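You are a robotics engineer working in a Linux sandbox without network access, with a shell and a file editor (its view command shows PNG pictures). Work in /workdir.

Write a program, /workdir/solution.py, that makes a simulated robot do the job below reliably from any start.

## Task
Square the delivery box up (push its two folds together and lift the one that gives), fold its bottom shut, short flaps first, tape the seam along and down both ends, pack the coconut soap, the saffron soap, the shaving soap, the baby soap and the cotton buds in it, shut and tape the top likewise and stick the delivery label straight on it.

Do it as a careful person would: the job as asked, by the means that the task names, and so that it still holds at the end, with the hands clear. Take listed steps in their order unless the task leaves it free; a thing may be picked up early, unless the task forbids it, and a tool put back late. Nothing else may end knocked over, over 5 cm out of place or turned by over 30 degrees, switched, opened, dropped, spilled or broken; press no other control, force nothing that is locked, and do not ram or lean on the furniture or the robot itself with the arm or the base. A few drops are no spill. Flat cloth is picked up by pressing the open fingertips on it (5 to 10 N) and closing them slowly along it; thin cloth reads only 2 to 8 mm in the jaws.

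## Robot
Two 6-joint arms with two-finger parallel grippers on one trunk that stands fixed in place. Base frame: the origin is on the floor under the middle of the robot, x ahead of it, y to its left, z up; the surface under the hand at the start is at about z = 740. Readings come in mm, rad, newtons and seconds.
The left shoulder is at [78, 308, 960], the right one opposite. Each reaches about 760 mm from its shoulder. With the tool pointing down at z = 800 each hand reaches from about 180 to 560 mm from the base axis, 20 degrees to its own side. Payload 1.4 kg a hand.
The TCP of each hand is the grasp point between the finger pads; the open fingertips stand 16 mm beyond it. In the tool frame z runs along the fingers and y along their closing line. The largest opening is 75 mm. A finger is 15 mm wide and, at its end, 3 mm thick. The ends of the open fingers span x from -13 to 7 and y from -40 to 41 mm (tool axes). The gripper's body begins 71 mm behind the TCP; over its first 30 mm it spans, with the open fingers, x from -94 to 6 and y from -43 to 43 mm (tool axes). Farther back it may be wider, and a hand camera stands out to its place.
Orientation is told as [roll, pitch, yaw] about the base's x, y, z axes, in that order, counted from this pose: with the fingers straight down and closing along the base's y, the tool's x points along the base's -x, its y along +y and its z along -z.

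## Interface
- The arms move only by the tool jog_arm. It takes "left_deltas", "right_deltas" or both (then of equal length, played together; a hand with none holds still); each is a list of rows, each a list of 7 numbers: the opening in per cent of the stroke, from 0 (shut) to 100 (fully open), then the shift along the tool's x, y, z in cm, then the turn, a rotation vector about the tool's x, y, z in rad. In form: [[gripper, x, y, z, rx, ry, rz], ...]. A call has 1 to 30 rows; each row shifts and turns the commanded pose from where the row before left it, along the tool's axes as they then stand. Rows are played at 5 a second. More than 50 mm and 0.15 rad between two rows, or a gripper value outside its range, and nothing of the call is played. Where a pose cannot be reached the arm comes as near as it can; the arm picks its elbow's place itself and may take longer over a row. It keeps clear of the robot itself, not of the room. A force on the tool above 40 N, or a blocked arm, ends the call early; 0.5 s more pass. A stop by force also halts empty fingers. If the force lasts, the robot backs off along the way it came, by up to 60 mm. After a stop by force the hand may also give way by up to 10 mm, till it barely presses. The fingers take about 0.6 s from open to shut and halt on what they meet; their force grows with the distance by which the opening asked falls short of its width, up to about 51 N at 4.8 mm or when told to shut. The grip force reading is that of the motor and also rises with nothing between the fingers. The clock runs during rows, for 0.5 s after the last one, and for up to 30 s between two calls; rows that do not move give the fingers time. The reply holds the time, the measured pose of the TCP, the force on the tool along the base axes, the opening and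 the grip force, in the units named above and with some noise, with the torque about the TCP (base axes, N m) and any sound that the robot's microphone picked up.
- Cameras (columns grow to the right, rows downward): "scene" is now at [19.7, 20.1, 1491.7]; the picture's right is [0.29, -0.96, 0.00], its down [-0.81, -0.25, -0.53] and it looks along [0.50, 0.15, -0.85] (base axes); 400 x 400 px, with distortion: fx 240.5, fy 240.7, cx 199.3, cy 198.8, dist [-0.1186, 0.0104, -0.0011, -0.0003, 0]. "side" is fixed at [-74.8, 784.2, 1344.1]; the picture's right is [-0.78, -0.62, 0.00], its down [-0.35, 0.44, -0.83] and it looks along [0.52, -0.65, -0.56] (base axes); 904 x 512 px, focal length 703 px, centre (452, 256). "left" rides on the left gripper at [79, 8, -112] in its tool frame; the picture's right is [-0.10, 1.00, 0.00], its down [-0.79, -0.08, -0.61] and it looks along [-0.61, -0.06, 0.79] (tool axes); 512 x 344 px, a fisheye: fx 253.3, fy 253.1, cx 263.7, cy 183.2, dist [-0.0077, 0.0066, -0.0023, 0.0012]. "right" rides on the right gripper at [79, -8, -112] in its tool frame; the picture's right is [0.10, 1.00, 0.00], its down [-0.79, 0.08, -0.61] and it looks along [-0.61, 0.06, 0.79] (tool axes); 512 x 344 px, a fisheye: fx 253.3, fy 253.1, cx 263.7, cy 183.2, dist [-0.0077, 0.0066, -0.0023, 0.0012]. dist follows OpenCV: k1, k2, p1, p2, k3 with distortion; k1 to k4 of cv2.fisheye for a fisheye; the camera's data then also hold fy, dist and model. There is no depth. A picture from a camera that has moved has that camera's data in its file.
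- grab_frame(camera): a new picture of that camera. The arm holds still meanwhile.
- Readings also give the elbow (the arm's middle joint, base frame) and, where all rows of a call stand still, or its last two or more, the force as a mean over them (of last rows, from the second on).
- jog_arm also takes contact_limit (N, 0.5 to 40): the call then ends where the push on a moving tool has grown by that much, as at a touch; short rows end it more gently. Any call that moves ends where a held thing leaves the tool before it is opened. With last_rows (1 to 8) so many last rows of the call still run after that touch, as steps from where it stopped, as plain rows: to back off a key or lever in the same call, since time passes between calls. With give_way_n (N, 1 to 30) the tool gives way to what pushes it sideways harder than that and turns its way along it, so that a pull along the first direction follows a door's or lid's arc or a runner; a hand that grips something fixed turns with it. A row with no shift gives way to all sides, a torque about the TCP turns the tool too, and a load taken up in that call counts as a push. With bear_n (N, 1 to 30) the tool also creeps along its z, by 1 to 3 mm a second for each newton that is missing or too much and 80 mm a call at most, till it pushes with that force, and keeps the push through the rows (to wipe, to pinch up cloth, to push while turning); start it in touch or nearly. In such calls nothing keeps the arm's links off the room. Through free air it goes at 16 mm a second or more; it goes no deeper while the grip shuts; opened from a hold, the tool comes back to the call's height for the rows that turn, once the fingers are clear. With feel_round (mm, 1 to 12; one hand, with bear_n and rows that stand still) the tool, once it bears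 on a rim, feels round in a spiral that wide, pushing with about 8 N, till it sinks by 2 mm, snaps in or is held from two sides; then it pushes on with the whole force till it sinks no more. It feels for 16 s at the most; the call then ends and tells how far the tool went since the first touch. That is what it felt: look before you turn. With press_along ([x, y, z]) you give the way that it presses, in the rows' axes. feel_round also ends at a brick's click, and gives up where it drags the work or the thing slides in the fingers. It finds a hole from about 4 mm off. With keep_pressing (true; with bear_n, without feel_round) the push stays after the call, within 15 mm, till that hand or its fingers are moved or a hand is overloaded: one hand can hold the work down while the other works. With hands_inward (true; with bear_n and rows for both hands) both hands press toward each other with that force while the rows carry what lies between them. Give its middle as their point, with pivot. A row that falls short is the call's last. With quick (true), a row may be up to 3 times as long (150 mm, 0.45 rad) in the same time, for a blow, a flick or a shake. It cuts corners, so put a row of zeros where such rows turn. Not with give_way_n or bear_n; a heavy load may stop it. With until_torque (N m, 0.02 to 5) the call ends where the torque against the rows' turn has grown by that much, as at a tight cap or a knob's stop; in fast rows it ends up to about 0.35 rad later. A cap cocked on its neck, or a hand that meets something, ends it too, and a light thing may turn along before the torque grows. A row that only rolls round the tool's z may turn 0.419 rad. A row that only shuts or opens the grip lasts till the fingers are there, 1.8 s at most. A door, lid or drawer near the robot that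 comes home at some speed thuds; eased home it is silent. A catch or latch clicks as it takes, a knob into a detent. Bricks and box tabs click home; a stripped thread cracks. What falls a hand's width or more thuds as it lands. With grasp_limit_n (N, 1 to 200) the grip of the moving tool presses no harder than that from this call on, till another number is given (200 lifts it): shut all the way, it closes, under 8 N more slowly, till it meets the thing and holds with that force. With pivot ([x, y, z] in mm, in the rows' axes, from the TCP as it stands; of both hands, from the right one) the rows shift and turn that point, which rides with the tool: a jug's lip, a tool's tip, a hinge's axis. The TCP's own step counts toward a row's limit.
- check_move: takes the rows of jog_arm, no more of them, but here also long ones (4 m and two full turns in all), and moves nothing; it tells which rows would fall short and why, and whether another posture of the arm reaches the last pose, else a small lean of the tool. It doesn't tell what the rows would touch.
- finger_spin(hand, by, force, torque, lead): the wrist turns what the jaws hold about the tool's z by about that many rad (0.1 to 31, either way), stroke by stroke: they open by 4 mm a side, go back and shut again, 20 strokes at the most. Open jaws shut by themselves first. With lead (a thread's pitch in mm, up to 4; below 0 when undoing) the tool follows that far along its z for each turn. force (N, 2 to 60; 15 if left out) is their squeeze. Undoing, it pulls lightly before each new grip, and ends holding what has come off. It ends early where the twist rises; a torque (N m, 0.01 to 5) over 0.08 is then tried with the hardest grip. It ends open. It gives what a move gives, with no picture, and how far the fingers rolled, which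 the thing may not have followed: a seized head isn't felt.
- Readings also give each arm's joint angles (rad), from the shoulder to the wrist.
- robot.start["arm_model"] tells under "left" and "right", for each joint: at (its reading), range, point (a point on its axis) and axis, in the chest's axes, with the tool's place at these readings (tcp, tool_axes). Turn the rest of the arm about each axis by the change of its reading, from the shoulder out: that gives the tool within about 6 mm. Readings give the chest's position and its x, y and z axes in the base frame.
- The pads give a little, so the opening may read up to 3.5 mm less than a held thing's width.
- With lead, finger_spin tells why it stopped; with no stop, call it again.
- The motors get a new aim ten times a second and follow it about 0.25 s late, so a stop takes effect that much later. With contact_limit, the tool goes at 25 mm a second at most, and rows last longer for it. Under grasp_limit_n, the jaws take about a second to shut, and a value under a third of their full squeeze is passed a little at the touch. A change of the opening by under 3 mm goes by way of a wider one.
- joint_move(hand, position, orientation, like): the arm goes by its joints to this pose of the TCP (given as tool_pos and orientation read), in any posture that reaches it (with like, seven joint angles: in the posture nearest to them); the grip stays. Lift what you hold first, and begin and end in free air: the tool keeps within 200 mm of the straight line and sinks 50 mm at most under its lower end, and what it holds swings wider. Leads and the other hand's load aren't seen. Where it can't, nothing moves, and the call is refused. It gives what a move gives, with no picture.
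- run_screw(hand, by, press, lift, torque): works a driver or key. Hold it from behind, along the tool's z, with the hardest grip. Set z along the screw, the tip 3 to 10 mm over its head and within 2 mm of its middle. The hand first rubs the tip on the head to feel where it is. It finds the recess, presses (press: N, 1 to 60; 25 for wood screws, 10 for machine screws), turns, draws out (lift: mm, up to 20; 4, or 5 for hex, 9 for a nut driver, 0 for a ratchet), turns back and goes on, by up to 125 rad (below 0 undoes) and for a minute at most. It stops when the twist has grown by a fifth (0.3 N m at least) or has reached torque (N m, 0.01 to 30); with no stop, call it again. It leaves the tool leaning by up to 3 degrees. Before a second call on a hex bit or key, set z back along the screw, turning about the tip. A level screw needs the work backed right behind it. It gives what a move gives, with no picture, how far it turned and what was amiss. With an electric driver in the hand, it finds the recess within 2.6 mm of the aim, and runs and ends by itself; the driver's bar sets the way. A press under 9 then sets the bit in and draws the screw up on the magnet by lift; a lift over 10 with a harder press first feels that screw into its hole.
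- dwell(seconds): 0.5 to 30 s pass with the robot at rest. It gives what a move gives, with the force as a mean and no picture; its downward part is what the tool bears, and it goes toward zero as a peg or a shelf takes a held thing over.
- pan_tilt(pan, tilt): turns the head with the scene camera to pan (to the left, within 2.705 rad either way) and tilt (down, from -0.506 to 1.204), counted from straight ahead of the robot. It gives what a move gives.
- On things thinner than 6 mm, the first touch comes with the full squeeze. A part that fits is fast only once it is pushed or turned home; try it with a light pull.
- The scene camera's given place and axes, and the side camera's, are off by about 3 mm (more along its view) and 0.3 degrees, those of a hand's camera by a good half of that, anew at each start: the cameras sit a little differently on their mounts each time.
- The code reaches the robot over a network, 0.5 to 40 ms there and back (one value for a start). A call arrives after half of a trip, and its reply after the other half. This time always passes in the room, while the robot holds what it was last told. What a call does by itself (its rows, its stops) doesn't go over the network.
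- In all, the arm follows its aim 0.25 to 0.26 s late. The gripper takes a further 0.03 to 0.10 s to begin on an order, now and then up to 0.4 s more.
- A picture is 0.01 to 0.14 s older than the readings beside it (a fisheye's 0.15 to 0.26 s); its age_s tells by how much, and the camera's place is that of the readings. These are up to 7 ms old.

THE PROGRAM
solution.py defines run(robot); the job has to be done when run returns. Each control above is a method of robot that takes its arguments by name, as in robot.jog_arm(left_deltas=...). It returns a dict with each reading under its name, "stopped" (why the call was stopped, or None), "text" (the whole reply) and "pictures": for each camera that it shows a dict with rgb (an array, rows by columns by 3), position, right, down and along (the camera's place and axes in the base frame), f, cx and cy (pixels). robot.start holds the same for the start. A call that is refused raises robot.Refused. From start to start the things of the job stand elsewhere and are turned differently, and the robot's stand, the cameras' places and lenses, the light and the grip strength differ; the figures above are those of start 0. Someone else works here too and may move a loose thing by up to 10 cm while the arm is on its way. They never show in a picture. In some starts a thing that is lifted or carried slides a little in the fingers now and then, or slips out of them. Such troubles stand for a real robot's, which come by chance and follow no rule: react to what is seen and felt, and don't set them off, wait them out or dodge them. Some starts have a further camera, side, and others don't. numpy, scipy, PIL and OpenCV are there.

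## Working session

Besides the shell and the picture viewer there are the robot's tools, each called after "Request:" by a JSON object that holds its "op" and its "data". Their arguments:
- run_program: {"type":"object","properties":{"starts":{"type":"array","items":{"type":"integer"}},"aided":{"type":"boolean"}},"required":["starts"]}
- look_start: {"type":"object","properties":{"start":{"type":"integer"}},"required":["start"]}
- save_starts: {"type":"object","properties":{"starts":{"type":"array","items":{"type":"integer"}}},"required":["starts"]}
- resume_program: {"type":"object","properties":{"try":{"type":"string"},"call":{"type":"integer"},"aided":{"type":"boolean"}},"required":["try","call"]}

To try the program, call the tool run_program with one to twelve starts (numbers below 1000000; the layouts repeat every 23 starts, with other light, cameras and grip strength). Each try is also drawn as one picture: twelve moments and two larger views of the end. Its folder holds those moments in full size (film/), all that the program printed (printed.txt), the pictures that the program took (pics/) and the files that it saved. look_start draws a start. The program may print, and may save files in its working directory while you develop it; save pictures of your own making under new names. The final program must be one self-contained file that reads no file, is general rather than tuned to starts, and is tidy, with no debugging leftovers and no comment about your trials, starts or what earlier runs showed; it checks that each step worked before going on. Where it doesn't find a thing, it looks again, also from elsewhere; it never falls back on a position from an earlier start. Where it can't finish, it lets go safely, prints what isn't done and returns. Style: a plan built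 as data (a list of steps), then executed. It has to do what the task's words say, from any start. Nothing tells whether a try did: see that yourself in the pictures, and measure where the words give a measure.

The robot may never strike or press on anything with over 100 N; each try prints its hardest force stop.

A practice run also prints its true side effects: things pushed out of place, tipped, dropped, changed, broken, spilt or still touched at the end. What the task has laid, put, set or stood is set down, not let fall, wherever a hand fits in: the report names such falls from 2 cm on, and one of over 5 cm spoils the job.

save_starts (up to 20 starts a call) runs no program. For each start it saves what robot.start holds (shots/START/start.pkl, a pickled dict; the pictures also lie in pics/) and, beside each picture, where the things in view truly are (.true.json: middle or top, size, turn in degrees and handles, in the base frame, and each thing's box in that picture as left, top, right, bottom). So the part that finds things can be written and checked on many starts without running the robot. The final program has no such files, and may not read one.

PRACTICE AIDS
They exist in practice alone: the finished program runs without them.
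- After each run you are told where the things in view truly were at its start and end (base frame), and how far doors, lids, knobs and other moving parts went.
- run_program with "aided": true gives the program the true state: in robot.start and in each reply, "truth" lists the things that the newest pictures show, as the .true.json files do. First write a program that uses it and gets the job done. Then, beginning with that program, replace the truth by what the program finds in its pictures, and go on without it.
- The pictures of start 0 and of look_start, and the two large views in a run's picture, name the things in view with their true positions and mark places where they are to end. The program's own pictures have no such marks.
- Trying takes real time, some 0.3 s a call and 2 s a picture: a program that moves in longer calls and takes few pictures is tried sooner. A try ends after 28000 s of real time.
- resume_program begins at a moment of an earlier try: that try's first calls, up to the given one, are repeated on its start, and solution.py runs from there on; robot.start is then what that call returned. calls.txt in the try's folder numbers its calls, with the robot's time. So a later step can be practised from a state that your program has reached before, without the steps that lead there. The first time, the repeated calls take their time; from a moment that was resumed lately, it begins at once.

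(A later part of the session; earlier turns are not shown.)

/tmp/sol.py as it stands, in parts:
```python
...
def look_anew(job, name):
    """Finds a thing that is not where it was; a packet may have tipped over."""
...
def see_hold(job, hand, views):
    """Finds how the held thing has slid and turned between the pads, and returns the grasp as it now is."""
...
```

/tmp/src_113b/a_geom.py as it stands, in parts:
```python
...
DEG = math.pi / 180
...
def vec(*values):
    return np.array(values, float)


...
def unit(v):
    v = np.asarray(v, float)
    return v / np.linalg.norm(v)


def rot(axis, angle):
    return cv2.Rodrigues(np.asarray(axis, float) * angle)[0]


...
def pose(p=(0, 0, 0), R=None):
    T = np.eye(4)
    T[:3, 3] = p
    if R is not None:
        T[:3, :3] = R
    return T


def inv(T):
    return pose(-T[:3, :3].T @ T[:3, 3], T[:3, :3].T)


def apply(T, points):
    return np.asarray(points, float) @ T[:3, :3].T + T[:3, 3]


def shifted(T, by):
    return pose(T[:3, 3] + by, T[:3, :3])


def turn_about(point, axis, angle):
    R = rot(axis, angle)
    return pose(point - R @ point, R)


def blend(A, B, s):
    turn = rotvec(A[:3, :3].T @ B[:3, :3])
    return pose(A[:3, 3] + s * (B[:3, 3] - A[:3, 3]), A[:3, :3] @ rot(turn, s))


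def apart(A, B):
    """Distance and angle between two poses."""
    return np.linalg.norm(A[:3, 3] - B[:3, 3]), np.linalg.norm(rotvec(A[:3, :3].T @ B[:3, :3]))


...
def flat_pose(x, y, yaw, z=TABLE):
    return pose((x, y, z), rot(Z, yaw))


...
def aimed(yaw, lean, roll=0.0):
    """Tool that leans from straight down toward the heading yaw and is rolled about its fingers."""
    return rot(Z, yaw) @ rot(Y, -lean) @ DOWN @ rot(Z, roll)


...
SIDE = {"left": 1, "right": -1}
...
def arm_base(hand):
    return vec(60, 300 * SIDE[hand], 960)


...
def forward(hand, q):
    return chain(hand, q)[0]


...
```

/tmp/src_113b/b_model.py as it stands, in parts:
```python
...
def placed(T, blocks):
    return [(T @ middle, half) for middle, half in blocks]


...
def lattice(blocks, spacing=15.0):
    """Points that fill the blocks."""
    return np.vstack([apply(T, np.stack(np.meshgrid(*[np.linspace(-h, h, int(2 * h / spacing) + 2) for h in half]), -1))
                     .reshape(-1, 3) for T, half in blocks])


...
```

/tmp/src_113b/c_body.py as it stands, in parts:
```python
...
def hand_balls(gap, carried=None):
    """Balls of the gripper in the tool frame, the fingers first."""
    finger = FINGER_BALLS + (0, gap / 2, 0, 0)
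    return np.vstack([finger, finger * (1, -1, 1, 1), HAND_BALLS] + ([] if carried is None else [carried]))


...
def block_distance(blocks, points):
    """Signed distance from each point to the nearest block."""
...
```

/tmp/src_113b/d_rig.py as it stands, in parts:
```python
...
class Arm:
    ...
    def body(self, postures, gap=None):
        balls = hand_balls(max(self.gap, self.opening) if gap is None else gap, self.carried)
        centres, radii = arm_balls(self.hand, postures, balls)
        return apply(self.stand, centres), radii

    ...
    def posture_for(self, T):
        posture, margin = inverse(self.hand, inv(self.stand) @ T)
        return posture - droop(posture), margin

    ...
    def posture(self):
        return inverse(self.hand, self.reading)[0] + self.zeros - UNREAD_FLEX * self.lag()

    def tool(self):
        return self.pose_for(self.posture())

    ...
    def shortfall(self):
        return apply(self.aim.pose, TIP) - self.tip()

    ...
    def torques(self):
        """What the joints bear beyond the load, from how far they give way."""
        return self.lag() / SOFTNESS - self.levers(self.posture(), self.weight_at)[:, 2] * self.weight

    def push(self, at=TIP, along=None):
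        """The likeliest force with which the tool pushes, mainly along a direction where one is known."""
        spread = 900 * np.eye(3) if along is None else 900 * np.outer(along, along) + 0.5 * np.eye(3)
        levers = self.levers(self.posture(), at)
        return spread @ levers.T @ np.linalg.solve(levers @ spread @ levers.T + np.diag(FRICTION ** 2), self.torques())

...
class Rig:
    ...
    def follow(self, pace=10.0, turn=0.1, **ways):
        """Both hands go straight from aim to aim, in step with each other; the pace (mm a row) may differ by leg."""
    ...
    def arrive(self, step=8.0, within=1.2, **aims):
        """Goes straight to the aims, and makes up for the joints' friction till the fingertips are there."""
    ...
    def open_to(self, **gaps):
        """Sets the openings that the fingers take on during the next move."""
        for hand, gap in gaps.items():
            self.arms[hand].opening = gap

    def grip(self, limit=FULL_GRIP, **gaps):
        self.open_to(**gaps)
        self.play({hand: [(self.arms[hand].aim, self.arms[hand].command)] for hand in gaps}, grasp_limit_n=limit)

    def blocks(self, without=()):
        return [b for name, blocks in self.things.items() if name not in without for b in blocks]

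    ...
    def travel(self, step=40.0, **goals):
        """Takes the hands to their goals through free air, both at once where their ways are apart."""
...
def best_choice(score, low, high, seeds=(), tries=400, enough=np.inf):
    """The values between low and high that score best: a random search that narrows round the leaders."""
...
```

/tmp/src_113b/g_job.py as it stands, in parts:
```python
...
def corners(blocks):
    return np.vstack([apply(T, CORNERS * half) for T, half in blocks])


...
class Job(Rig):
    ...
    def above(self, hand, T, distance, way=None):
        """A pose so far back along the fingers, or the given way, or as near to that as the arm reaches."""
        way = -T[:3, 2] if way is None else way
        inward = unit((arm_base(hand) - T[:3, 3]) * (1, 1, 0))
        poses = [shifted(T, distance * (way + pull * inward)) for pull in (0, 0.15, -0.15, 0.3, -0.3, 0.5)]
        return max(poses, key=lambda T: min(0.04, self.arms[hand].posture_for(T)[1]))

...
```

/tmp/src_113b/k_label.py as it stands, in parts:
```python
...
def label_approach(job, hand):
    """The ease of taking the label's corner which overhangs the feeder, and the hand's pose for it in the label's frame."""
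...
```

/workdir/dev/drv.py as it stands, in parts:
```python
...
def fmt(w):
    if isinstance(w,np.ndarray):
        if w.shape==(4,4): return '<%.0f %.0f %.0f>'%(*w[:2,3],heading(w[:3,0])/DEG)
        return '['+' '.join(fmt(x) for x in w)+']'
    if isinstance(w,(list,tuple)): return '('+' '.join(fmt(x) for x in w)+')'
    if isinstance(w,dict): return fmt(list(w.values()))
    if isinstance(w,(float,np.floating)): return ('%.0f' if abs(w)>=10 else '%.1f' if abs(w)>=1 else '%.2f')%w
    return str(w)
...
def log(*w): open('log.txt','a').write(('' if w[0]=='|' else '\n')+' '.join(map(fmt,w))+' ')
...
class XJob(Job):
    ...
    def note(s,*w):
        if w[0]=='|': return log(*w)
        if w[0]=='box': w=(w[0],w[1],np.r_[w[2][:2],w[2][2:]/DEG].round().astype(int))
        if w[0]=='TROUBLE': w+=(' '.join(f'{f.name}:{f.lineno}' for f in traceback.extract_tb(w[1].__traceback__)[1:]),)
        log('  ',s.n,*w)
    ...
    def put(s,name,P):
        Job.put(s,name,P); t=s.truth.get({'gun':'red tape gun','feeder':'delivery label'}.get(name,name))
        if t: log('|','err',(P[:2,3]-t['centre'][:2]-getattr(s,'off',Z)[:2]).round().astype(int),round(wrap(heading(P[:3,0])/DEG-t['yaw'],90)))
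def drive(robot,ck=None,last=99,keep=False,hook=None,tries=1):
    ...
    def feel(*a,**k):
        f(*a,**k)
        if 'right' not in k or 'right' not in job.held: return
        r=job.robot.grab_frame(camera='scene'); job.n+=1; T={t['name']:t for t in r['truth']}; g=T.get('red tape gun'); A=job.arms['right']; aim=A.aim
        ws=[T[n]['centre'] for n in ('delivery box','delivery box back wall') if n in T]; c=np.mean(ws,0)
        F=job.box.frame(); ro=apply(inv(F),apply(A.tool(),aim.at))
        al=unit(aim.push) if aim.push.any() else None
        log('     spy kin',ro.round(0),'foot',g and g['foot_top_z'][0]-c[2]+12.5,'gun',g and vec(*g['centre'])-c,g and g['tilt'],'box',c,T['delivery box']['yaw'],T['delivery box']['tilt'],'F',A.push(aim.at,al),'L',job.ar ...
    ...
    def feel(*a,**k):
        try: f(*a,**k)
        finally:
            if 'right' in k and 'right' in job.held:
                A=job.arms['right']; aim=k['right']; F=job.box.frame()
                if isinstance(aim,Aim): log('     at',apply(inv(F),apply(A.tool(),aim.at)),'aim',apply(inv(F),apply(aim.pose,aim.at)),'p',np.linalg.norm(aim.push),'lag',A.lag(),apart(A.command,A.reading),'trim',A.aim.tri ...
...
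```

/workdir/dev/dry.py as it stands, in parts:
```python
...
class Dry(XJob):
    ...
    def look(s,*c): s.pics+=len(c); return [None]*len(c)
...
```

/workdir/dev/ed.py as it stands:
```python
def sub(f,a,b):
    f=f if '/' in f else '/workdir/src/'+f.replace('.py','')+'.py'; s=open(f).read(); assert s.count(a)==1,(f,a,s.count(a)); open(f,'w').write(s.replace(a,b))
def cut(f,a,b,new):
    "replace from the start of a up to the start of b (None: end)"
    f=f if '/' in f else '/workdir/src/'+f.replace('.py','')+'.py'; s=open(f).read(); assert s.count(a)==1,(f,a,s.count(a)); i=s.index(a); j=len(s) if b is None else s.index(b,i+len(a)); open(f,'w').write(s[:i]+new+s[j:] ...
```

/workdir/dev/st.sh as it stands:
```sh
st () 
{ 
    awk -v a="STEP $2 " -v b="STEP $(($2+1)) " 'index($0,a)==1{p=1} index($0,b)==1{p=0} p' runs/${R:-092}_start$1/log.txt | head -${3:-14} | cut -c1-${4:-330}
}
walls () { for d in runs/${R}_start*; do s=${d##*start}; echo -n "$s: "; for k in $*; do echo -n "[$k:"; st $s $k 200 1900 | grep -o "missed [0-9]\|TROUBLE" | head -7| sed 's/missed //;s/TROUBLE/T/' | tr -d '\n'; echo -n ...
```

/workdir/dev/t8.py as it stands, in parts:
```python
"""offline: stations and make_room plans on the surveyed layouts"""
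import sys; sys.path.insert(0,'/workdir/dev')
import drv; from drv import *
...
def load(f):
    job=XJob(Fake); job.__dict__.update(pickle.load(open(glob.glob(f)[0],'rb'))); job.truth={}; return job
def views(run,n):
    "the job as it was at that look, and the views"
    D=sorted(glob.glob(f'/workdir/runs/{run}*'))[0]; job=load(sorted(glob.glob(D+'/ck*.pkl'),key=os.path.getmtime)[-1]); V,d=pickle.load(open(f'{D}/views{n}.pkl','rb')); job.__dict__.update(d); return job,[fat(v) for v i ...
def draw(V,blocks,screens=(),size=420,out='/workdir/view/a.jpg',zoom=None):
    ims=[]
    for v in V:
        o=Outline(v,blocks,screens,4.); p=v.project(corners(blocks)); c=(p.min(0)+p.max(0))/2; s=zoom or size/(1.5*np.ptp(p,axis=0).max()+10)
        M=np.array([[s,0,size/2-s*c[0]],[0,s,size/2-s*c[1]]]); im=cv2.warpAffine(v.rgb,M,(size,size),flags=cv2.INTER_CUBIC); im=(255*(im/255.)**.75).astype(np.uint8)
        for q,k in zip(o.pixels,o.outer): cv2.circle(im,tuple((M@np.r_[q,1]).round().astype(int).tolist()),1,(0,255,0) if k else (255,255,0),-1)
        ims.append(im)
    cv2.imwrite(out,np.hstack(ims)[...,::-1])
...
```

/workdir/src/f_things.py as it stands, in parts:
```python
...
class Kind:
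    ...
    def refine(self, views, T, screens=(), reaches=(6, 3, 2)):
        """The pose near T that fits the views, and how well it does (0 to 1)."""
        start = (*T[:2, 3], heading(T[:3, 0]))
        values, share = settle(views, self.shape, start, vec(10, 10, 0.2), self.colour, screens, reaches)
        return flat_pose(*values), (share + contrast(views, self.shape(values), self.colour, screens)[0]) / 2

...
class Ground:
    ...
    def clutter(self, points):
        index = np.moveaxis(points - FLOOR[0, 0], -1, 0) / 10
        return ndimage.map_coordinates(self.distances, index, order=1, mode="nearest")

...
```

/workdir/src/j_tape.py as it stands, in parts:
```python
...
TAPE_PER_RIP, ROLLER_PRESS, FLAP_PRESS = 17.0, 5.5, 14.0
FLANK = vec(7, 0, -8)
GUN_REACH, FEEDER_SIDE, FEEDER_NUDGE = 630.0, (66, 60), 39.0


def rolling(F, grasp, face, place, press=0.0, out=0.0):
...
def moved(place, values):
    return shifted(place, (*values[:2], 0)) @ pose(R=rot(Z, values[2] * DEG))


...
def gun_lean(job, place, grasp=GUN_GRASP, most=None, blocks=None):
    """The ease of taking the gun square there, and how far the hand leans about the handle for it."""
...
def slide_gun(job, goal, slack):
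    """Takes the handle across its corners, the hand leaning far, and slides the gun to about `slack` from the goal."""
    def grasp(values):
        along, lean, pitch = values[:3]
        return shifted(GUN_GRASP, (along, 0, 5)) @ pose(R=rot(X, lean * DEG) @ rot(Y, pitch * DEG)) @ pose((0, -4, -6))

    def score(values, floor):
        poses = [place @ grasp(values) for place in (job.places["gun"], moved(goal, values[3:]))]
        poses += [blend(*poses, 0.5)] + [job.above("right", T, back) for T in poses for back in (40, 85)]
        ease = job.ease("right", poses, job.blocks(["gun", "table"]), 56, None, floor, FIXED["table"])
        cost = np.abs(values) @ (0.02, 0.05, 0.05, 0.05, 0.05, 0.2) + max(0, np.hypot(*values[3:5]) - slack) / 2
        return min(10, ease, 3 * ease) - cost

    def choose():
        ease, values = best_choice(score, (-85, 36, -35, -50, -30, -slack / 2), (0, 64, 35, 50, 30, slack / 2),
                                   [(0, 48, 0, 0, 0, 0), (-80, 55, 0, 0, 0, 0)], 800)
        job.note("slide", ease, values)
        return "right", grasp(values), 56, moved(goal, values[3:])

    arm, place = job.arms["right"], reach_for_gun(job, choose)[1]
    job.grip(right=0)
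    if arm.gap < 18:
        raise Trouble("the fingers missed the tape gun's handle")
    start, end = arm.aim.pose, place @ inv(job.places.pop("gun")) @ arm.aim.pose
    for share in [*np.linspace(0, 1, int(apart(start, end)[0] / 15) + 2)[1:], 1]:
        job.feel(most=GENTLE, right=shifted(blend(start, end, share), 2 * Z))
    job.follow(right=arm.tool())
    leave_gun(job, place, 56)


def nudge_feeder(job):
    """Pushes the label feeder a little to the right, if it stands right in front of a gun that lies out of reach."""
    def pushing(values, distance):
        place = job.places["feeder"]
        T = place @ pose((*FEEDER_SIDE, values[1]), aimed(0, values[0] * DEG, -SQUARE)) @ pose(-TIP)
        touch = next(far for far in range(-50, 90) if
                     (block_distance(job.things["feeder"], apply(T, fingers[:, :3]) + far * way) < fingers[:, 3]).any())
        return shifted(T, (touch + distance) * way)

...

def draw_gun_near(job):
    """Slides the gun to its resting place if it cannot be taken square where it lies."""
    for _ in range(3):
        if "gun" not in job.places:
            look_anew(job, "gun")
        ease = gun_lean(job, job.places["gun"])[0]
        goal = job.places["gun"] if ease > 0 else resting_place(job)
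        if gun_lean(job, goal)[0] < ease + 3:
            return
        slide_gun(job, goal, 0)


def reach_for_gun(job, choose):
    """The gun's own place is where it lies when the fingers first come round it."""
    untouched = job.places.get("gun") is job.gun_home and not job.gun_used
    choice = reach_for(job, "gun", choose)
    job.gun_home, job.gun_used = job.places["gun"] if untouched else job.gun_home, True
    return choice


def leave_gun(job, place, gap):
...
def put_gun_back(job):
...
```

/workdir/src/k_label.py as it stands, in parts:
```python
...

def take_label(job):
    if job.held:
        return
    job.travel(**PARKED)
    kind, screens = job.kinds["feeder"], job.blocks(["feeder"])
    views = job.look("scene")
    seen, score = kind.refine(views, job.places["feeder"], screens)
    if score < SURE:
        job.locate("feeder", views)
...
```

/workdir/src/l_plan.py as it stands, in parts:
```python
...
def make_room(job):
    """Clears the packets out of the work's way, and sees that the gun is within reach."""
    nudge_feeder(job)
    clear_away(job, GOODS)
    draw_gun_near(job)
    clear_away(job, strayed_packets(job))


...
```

View /workdir/view/a.jpg

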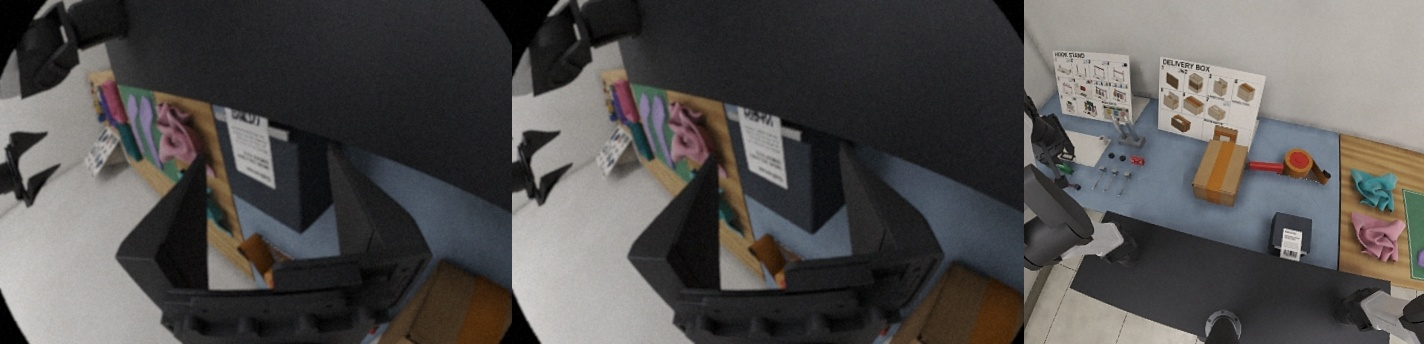

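```bash
cd /workdir && cat dev/go.sh && sed -n '/^def main/,/^def why/p;/^def drive/,/^def why/p' dev/drv.py | head -50; grep -n "^def " dev/drv.py; grep -n "^LABEL" src/b_model.py; cat > /tmp/e.py <<'E'
import sys; sys.path.insert(0,'/workdir/dev')
from ed import *
cut('j_tape',"def nudge_feeder(job):","def draw_gun_near",'''def nudge_feeder(job, forward, distance):
    """Pushes on the label feeder's left side, to the right and by a share of that forward."""
    def pushing(values, depth):
        T = place @ pose((*FEEDER_SIDE, values[1]), aimed(0, values[0] * DEG, -SQUARE)) @ pose(-TIP)
        touch = next(far for far in range(-50, 90) if
                     (block_distance(solid, apply(T, fingers[:, :3]) + far * way) < fingers[:, 3]).any())
        return shifted(T, (touch + depth) * way)

    def score(values, floor):
        poses = [pushing(values, -14), job.above("right", pushing(values, -14), 60, Z), pushing(values, distance)]
        ease = min(job.ease("right", poses, job.blocks(["feeder"]), 56), 4 * job.ease("right", poses[:2], solid, 56))
        return min(20, ease) - abs(values[0]) / 5 - values[1] / 20

    arm, fingers = job.arms["right"], hand_balls(56)[:2 * len(FINGER_BALLS)]
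    place, solid = job.places["feeder"], job.things["feeder"]
    way = place[:3, :3] @ unit(forward * X - Y)
    ease, values = best_choice(score, (-20, 30), (45, 46), [(30, 42), (0, 42)], 60)
    job.note("nudge", distance, ease, values)
    job.open_to(right=56)
    job.travel(right=job.above("right", pushing(values, -14), 60, Z))
    job.arrive(right=pushing(values, -14))
    for depth in np.minimum(np.arange(0, distance + 45, 5), distance):
        job.feel(right=pushing(values, depth))
        job.note("|", arm.shortfall() @ way, arm.push() @ way)
        if depth - arm.shortfall() @ way > distance - 4:
            break
    back = pushing(values, distance - 18)
    job.follow(right=[back, job.above("right", back, 60, Z)])
    job.put("feeder", shifted(place, distance * way))
    job.open_to(right=STROKE)
    look_anew(job, "feeder")


def uncover_gun(job):
    """Nudges the label feeder aside if it stands right in front of a gun that lies out of reach."""
    home, gun = job.feeder_home, job.gun_home
    beyond = np.linalg.norm((gun[:3, 3] - arm_base("right"))[:2]) - GUN_REACH
    drawn_near = lattice(placed(shifted(gun, -beyond * X), KINDS["gun"].solid), 15)
    aside = lattice(placed(home @ pose(FEEDER_NUDGE * unit(-0.45 * X - Y) + 5 * Z), FEEDER), 20)
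    room = min(block_distance(job.blocks(["feeder", "table", "box"]), aside).min(), job.clutter(aside).min())
    if beyond < 0 or room < 0 or job.gun_used or block_distance(placed(home, KINDS["feeder"].solid), drawn_near).min() > 12:
        return
    for share in (0.9, 1):
        left = FEEDER_NUDGE - np.linalg.norm(((job.places["feeder"] - home) @ FEEDER[0][0])[:2, 3])
        if left > 8:
            nudge_feeder(job, -0.45, share * left)


''')
sub('k_label','''def take_label(job):''','''def uncover_label(job):
    """Nudges the feeder round a little if the label's free end lies too near the robot's trunk for the fingers."""
    for distance in (24, 12):
        cramped = block_distance(FIXED["trunk"], corners(job.things["feeder"])).min() < 20
        turned = apart(job.places["feeder"], job.feeder_home)[1] > 12 * DEG
        if cramped and not turned and max(label_approach(job, hand)[0] for hand in SIDE) < 3.5:
            nudge_feeder(job, 0.45, distance)


def take_label(job):''')
sub('l_plan','''and sees that the gun is within reach."""
    nudge_feeder(job)
''','''and sees that the gun and the label are within reach."""
    if "feeder" not in job.places:
        look_anew(job, "feeder")
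    uncover_gun(job)
    uncover_label(job)
''')
sub('j_tape','''        poses += [blend(*poses, 0.5)] + [job.above("right", T, back) for T in poses for back in (40, 85)]
''','''        poses += [blend(*poses, 0.5)] + [job.above("right", T @ JAWS_WIDE, back) for T in poses for back in (0, 40, 85)]
''')
sub('j_tape','''        return "right", grasp(values), 56, moved(goal, values[3:])

    arm, place = job.arms["right"], reach_for_gun(job, choose)[1]
''','''        return "right", grasp(values) @ JAWS_WIDE, STROKE, moved(goal, values[3:])

    arm, place = job.arms["right"], reach_for_gun(job, choose)[1]
    job.open_to(right=56)
    job.feel(3, GENTLE, right=arm.aim.pose @ inv(JAWS_WIDE))
''')
sub('j_tape','''    job.follow(right=arm.tool())
    leave_gun(job, place, 56)
''','''    job.follow(right=arm.tool())
    job.grip(right=56)
    job.open_to(right=STROKE)
    job.follow(3, right=arm.aim.pose @ JAWS_WIDE)
    leave_gun(job, place, STROKE)
''')
sub('j_tape','''FLANK = vec(7, 0, -8)
''','''FLANK = vec(7, 0, -8)
# With this shift, leaning jaws open all the way without the lower finger meeting the bench.
JAWS_WIDE = pose((0, -9, -3))
''')
E
python3 /tmp/e.py; cat > /tmp/a.py <<'E'
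import sys; sys.path.insert(0,'/workdir/dev')
from t8 import *
job=load('/workdir/runs/113_start98/ck2.pkl')
g=job.places['gun']@shifted(GUN_GRASP, (-23, 0, 5)) @ pose(R=rot(X, 55 * DEG)) @ pose((0, -4, -6))
print(g.round(2), fmt(job.places['gun']))
for T,h in job.things['gun']: print(T[:3,3].round(),h)
job,V=views('113_start97',862); job.note=say; job.held={}; P=job.places['feeder']
for a in (-10,-15,-20):
    job.put('feeder',turn_about(apply(P,(5,-15,0)),Z,a*DEG)@P); label_approach(job,'left')
ims=[views('113_start98',n)[1][0].rgb for n in (197,202)]
cv2.imwrite('view/a.jpg',np.hstack(ims)[...,::-1])
E
dev/py /tmp/a.py
```

```text
#!/bin/bash
# usage: go.sh 'drive args'
cat > /workdir/solution.py <<EOF
import sys; sys.path.insert(0,'/workdir/dev')
sys.modules.pop('drv',None)
from drv import *
def run(robot): drive(robot,$1)
EOF
def drive(robot,ck=None,last=99,keep=False,hook=None,tries=1):
    job=XJob(robot); job.truth={}; first=0
    if ck:
        first=ck[1]; d=pickle.load(open(sorted(glob.glob(f'/workdir/runs/{ck[0]}*'))[0]+f'/ck{first}.pkl','rb')); job.__dict__.update(d); job.things.update(FIXED)
        if 't' in robot.start:
            for a in job.arms.values(): a.read(robot.start)
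    job.keep=keep; i=first-1
    if hook: hook(job)
    for i,(name,step,*args) in list(enumerate(PLAN))[first:last+1]:
        pickle.dump({k:v for k,v in job.__dict__.items() if k not in('robot','feel')},open(f'ck{i}.pkl','wb')); log(f'STEP {i} call {job.n} t {job.t:.0f}:',name); t=time.process_time()
        try:
            attempt(job,step,args,tries)
        except Exception as e:
            tb=traceback.extract_tb(e.__traceback__); m=f'FAILED step {i} call {job.n}: {e!r} '+' '.join(f'{f.name}:{f.lineno}' for f in tb[1:]); log(m); say(m if not isinstance(e,Trouble) else m[:24]); return job
        log('   cpu',time.process_time()-t)
    pickle.dump({k:v for k,v in job.__dict__.items() if k not in('robot','feel')},open(f'ck{i+1}.pkl','wb')); log(f'STEP {i+1} call {job.n} t {job.t:.0f}: end'); say('done',job.n,job.t)
    return job
def at_view(robot,run,n):
    "the job as it was at that look"
    D=f'/workdir/runs/{run}'; job=XJob(robot); job.__dict__.update(pickle.load(open(sorted(glob.glob(D+'/ck*.pkl'),key=os.path.getmtime)[-1],'rb'))); job.__dict__.update(pickle.load(open(f'{D}/views{n}.pkl','rb'))[1]); job.truth={}; job.keep=False; return job
def why(job,hand,poses,blocks,gap=None,beside=None,floor=0,touched=()):
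6:def fmt(w):
14:def say(*w): print(*map(fmt,w),flush=True)
15:def log(*w): open('log.txt','a').write(('' if w[0]=='|' else '\n')+' '.join(map(fmt,w))+' ')
16:def slim(v):
18:def fat(v):
59:def drive(robot,ck=None,last=99,keep=False,hook=None,tries=1):
76:def at_view(robot,run,n):
79:def why(job,hand,poses,blocks,gap=None,beside=None,floor=0,touched=()):
90:def explain(job,mod):
98:def spy(job):
111:def lags(job):
[[ 4.0000e-01 -5.3000e-01  7.5000e-01  7.4187e+02]
 [-9.2000e-01 -2.3000e-01  3.3000e-01 -1.1632e+02]
 [ 0.0000e+00 -8.2000e-01 -5.7000e-01  7.7572e+02]
 [ 0.0000e+00  0.0000e+00  0.0000e+00  1.0000e+00]] <789 -174 -67>
[ 739. -102.  769.] [66.5 11.5 15. ]
[ 806. -207.  768.] [55. 35. 28.]
[ 811. -205.  768.] [30. 55. 28.]
[ 801. -301.  768.] [32. 24. 28.]
label left 4.9 [81 45 0.54]
label left 7.3 [77 43 0.93]
label left 7.7 [70 42 0.99]
```

View /workdir/view/a.jpg

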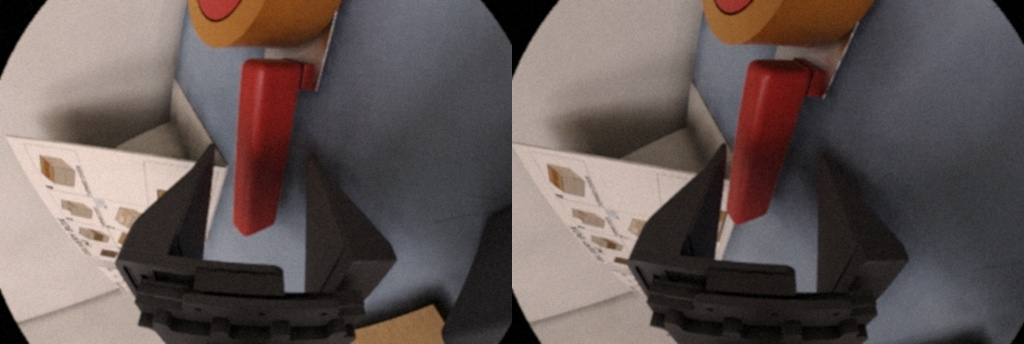

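```bash
cd /workdir && . dev/st.sh; R=113; st 121 2 70 150 | sed -n '/ rest /,$p' | head -12; R=112; st 75 2 70 150 | sed -n '/ rest /,$p' | head -12;  R=113; st 105 2 70 150 | sed -n '/ rest /,$p' | head -8; sed -n 192,204p runs/113_start98/calls.txt | tr '\n' ';'; cat > /tmp/a.py <<'E'
import sys; sys.path.insert(0,'/workdir/dev')
from t8 import *
ims=[]
for n in (192,197,202):
    job,V=views('113_start98',n); a=job.arms['right']; print(n,a.tool()[:3,3].round(),a.aim.pose[:3,3].round(),a.tool()[:3,2].round(2),a.gap,a.posture().round(2),fmt(job.places.get('gun',HERE)))
    G=flat_pose(789,-174,-67*DEG) if n==192 else G
    G,s=job.kinds['gun'].refine(V,G if n<202 else flat_pose(806,-170,-78*DEG),(),(12,6,3)); print(fmt(G),s)
    c,r=a.body(a.posture()); d=block_distance(placed(G0 if n==202 else G,job.kinds['gun'].solid),c[0])-r; print(d.argsort()[:4],np.sort(d)[:4].round(),c[0][d.argmin()].round()); G0=G
    draw(V,placed(G,job.kinds['gun'].seen),size=330); ims.append(cv2.imread('view/a.jpg'))
cv2.imwrite('view/a.jpg',np.hstack(ims))
E
dev/py /tmp/a.py
```

```text
   198 rest -8.7 [-113 -9.7 -6.6 23] 
   198 slide -0.33 [-25 55 6.0 2.3 -0.02 0.00] 
   202 close look gun 0.91 (5.9 0.00) 
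   207 close look gun 0.87 (0.63 0.01) 
   212 close look gun 0.22 (9.5 0.14) 
   221 gun 0.88 <813 -179 -78> 
   221 slide -135 [0.00 64 -14 0.10 -0.09 0.00] 
   224 close look gun 0.76 (15 0.01) 
   225 slide -248 [0.00 64 -15 -0.01 -0.30 0.00] 
   228 close look gun 0.79 (1.6 0.00) 
   233 close look gun 0.64 (3.1 0.01) 
   233 TROUBLE the right hand cannot reach [ 788. -124.  775.] make_room:136 draw_gun_near:159 slide_gun:95 reach_for_gun:165 reach_for:106 arrive:254
   118 rest -18 [-121 51 5.5 21] 
   118 slide -11 [-52 51 -11 12 1.2 0.00] 
   121 close look gun 0.91 (3.2 0.02) 
   126 close look gun 0.89 (2.5 0.01) 
  ! 128 jog_arm stopped in row 2 (right hand): the arm was blocked 
   129 TROUBLE stopped in row 2 (right hand): the arm was blocked; the commanded pose is now the measured one make_room:135 draw_gun_near:114 slide_gu
   137 box 0.91 [-1 1 0 3] | coc 0.91 2.9 | saf 0.85 3.1 | sha 0.73 1.0 | bab 0.74 3.6 | cot 0.73 2.1 
   139 rest -13 [-108 11 -1.7 23] 
   139 slide -2.1 [-47 52 -8.1 0.09 -0.32 0.00] 
   142 close look gun 0.29 (6.8 0.15) 
   151 gun 0.90 <804 -176 -76> 
   151 slide -40 [-24 64 -2.4 0.02 0.05 0.00] 
   144 rest -16 [-88 -17 6.0 17] 
   144 slide 6.9 [-24 49 2.0 0.16 -0.02 0.00] 
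   147 close look gun 0.88 (2.4 0.01) 
   151 close look gun 0.86 (1.7 0.00) 
   155 close look gun 0.73 (2.9 0.00) 
   170 close look gun 0.90 (2.8 0.02) | coc 0.93 1.4 | saf 0.82 2.1 | sha 0.68 2.2 | bab 0.63 3.0 | cot 0.86 4.6 
   cpu 27 
192 346.0 s grab_frame;193 348.2 s jog_arm;194 348.9 s jog_arm;195 349.7 s jog_arm;196 351.0 s dwell;197 351.0 s grab_frame;198 352.6 s jog_arm;199 353.4 s jog_arm;200 354.1 s jog_arm;201 355.4 s dwell;202 355.4 s grab_frame;203 358.1 s jog_arm;204 365.1 s jog_arm;192 [ 679. -140.  830.] [ 677. -140.  825.] [ 0.76  0.3  -0.57] 75.0 [ 0.29  1.03  1.36 -0.2   0.07 -1.63] <0 0 0>
<791 -168 -67> 0.8749128733777833
[ 0  1 19 20] [70. 70. 74. 74.] [ 669. -140.  793.]
197 [ 715. -121.  794.] [ 716. -120.  797.] [ 0.76  0.28 -0.58] 55.9 [ 0.31  1.28  0.99 -0.07  0.04 -1.62] <0 0 0>
<790 -166 -67> 0.8449999809265136
[19 20  0  1] [24. 24. 24. 24.] [ 739. -107.  811.]
202 [ 749. -107.  786.] [ 744. -108.  776.] [ 0.78  0.29 -0.56] 55.9 [ 0.31  1.58  0.44  0.16  0.04 -1.62] <0 0 0>
<800 -168 -84> 0.32177591915461917
[3 2 1 0] [-8. -7. -6. -6.] [ 737. -105.  761.]
```

View /workdir/view/a.jpg

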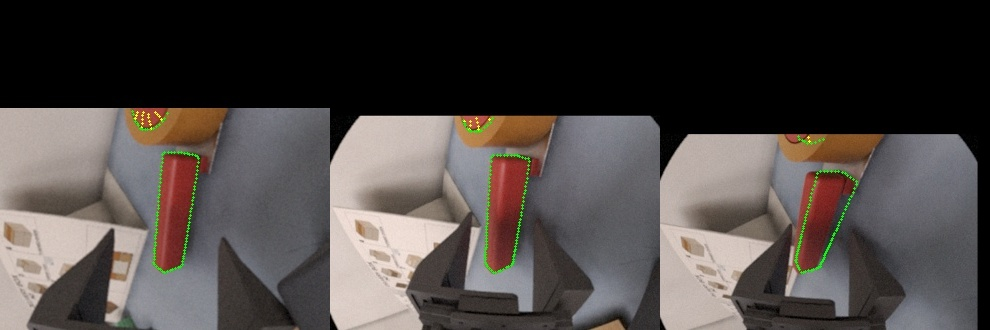

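```bash
cd /workdir && cat > /tmp/a.py <<'E'
import sys; sys.path.insert(0,'/workdir/dev')
from t8 import *
for s,n in ((98,202),(121,212),(105,155),(111,76)):
    job,V=views(f'113_start{s}',n); a=job.arms['right']; print(s,(a.tool()-a.aim.pose)[:3,3].round(),a.posture().round(2),a.posture_for(a.aim.pose)[0].round(2),a.torques().round(2),a.push().round(1),fmt(job.places['feeder']),fmt(job.feeder_home))
    for q in (a.posture(),a.posture_for(a.aim.pose)[0]):
        c,r=a.body(q); d=block_distance(job.things['feeder'],c[0])-r; print('  ',d.argsort()[:4],np.sort(d)[:4].round(),c[0][d.argmin()].round(),len(r))
job,V=views(f'113_start98',202); a=job.arms['right']; c,r=a.body(a.posture_for(a.aim.pose)[0])
for w in (0,-.45,-1,-3):
    print(w,[(block_distance(placed(job.feeder_home@pose(d*unit(w*X-Y)),FEEDER),c[0])-r).min().round() for d in (25,39,45)])
for t in (-25,-12,12,25):
    print(t,[(block_distance(placed(job.feeder_home@pose(d*unit(-.45*X-Y))@turn_about(vec(42,0,0),Z,t*DEG),FEEDER),c[0])-r).min().round() for d in (25,39,45)])
E
dev/py /tmp/a.py
```

```text
98 [ 5.  1. 11.] [ 0.31  1.58  0.44  0.16  0.04 -1.62] [ 0.31  1.56  0.49  0.15  0.04 -1.62] [ 0.06 -1.65  6.31 -0.22 -0.    0.03] [ 3.8  0.4 -1.8] <525 -231 -4> <535 -208 -6>
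   [56 58 59 39] [45. 48. 49. 52.] [ 664. -132.  809.] 86
   [58 59 56 57] [40. 40. 41. 45.] [ 652. -160.  851.] 86
121 [-0. -1.  2.] [ 0.32  1.57  0.47  0.14 -0.03 -1.61] [ 0.32  1.59  0.45  0.15 -0.03 -1.61] [ 0.1   0.3   0.3   0.08  0.   -0.03] [ 0.  -0.  -0.4] <532 -236 -0> <541 -215 -6>
   [56 58 59 62] [36. 39. 40. 41.] [ 664. -138.  801.] 86
   [56 58 59 62] [37. 38. 39. 41.] [ 665. -138.  800.] 86
105 [-0. -1.  1.] [ 0.37  1.42  0.71  0.16 -0.11 -1.5 ] [ 0.37  1.43  0.69  0.18 -0.12 -1.5 ] [-0.2   2.21 -3.7   0.22 -0.03 -0.04] [ 0.5 -0.3 -1.2] <511 -228 -25> <511 -228 -25>
   [62 63 61 60] [32. 48. 54. 63.] [ 655. -200.  851.] 86
   [62 63 61 60] [32. 48. 55. 64.] [ 655. -199.  850.] 86
111 [1. 3. 7.] [ 0.56  1.48  0.47  0.43 -0.04 -1.35] [ 0.56  1.5   0.44  0.46 -0.04 -1.36] [-0.35  3.38 -4.34  0.41  0.03 -0.04] [-0.2 -0.3 -1.7] <431 -179 -12> <431 -179 -12>
   [62 63 61 60] [ 92. 107. 109. 114.] [ 633. -102.  854.] 86
   [62 63 61 60] [ 90. 104. 106. 110.] [ 632. -104.  849.] 86
0 [np.float64(35.0), np.float64(38.0), np.float64(38.0)]
-0.45 [np.float64(41.0), np.float64(49.0), np.float64(53.0)]
-1 [np.float64(43.0), np.float64(52.0), np.float64(56.0)]
-3 [np.float64(36.0), np.float64(40.0), np.float64(42.0)]
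-25 [np.float64(30.0), np.float64(34.0), np.float64(37.0)]
-12 [np.float64(38.0), np.float64(43.0), np.float64(44.0)]
12 [np.float64(40.0), np.float64(50.0), np.float64(55.0)]
25 [np.float64(35.0), np.float64(46.0), np.float64(50.0)]
```

```bash
cd /workdir && cat > /tmp/e.py <<'E'
import sys; sys.path.insert(0,'/workdir/dev')
from ed import *
sub('j_tape','''# With this shift, leaning jaws open all the way without the lower finger meeting the bench.
JAWS_WIDE = pose((0, -9, -3))''','''# With this shift, leaning jaws open all the way without the lower finger meeting the bench or the handle.
JAWS_WIDE = pose((0, -3, -11))''')
sub('j_tape',"for T in poses for back in (0, 40, 85)]\n        ease","for T in poses for back in (36, 85)]\n        ease")
E
python3 /tmp/e.py; (dev/py dev/dry.py "[6]" nudge,slide,rest,trap > /tmp/o1 2>&1 &  dev/py dev/dry.py "[13]" nudge,slide,rest,trap; wait; cat /tmp/o1) | cut -c1-220; cat > solution.py <<'E'
import sys; sys.path.insert(0,'/workdir/dev')
sys.modules.pop('drv',None)
from drv import *
def run(robot):
    job=drive(robot,last=1,keep=True,tries=2)
    try:
        job.failures=0
        log('STEP 2 x'); uncover_gun(job); uncover_label(job)
        if job.feeder_home[0,3]<300: take_label(job); V=job.look('scene',*SIDE); see_hold(job,next(iter(job.held)),V)
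        else: draw_gun_near(job); log('drawn',job.places['gun'],gun_lean(job,job.places['gun'])); put_gun_back(job)
        log('END',job.places['gun'],job.gun_home,job.places['feeder'],job.feeder_home)
    except Exception as e:
        tb=traceback.extract_tb(e.__traceback__); log(f'FAILED {e!r} '+' '.join(f'{f.name}:{f.lineno}' for f in tb[1:]))
E
```

```text
    rest -3.4 [-80 -44 -6.8 23]
    slide 7.2 [-16 49 0.69 -0.04 -0.03 0.00]
    rest -0.57 [-88 -16 6.8 18]
    trap (24 -160 14 -292) [51 0.56 26 59]
    rest -0.57 [-88 -16 6.8 18]
    slide 6.8 [-31 48 0.55 -2.2 -0.00 0.14]
13 ok calls 609 pics 166 t 1195 cpu 65 {'heave': 8}
    nudge 35 10 [31 46]
6 FAILED step 2: AttributeError("'NoneType' object has no attribute 'pose'") make_room:138 uncover_gun:158 nudge_feeder:143 look_anew:56 locate:196 nearest_views:65 <genexpr>:65 distance:60
```

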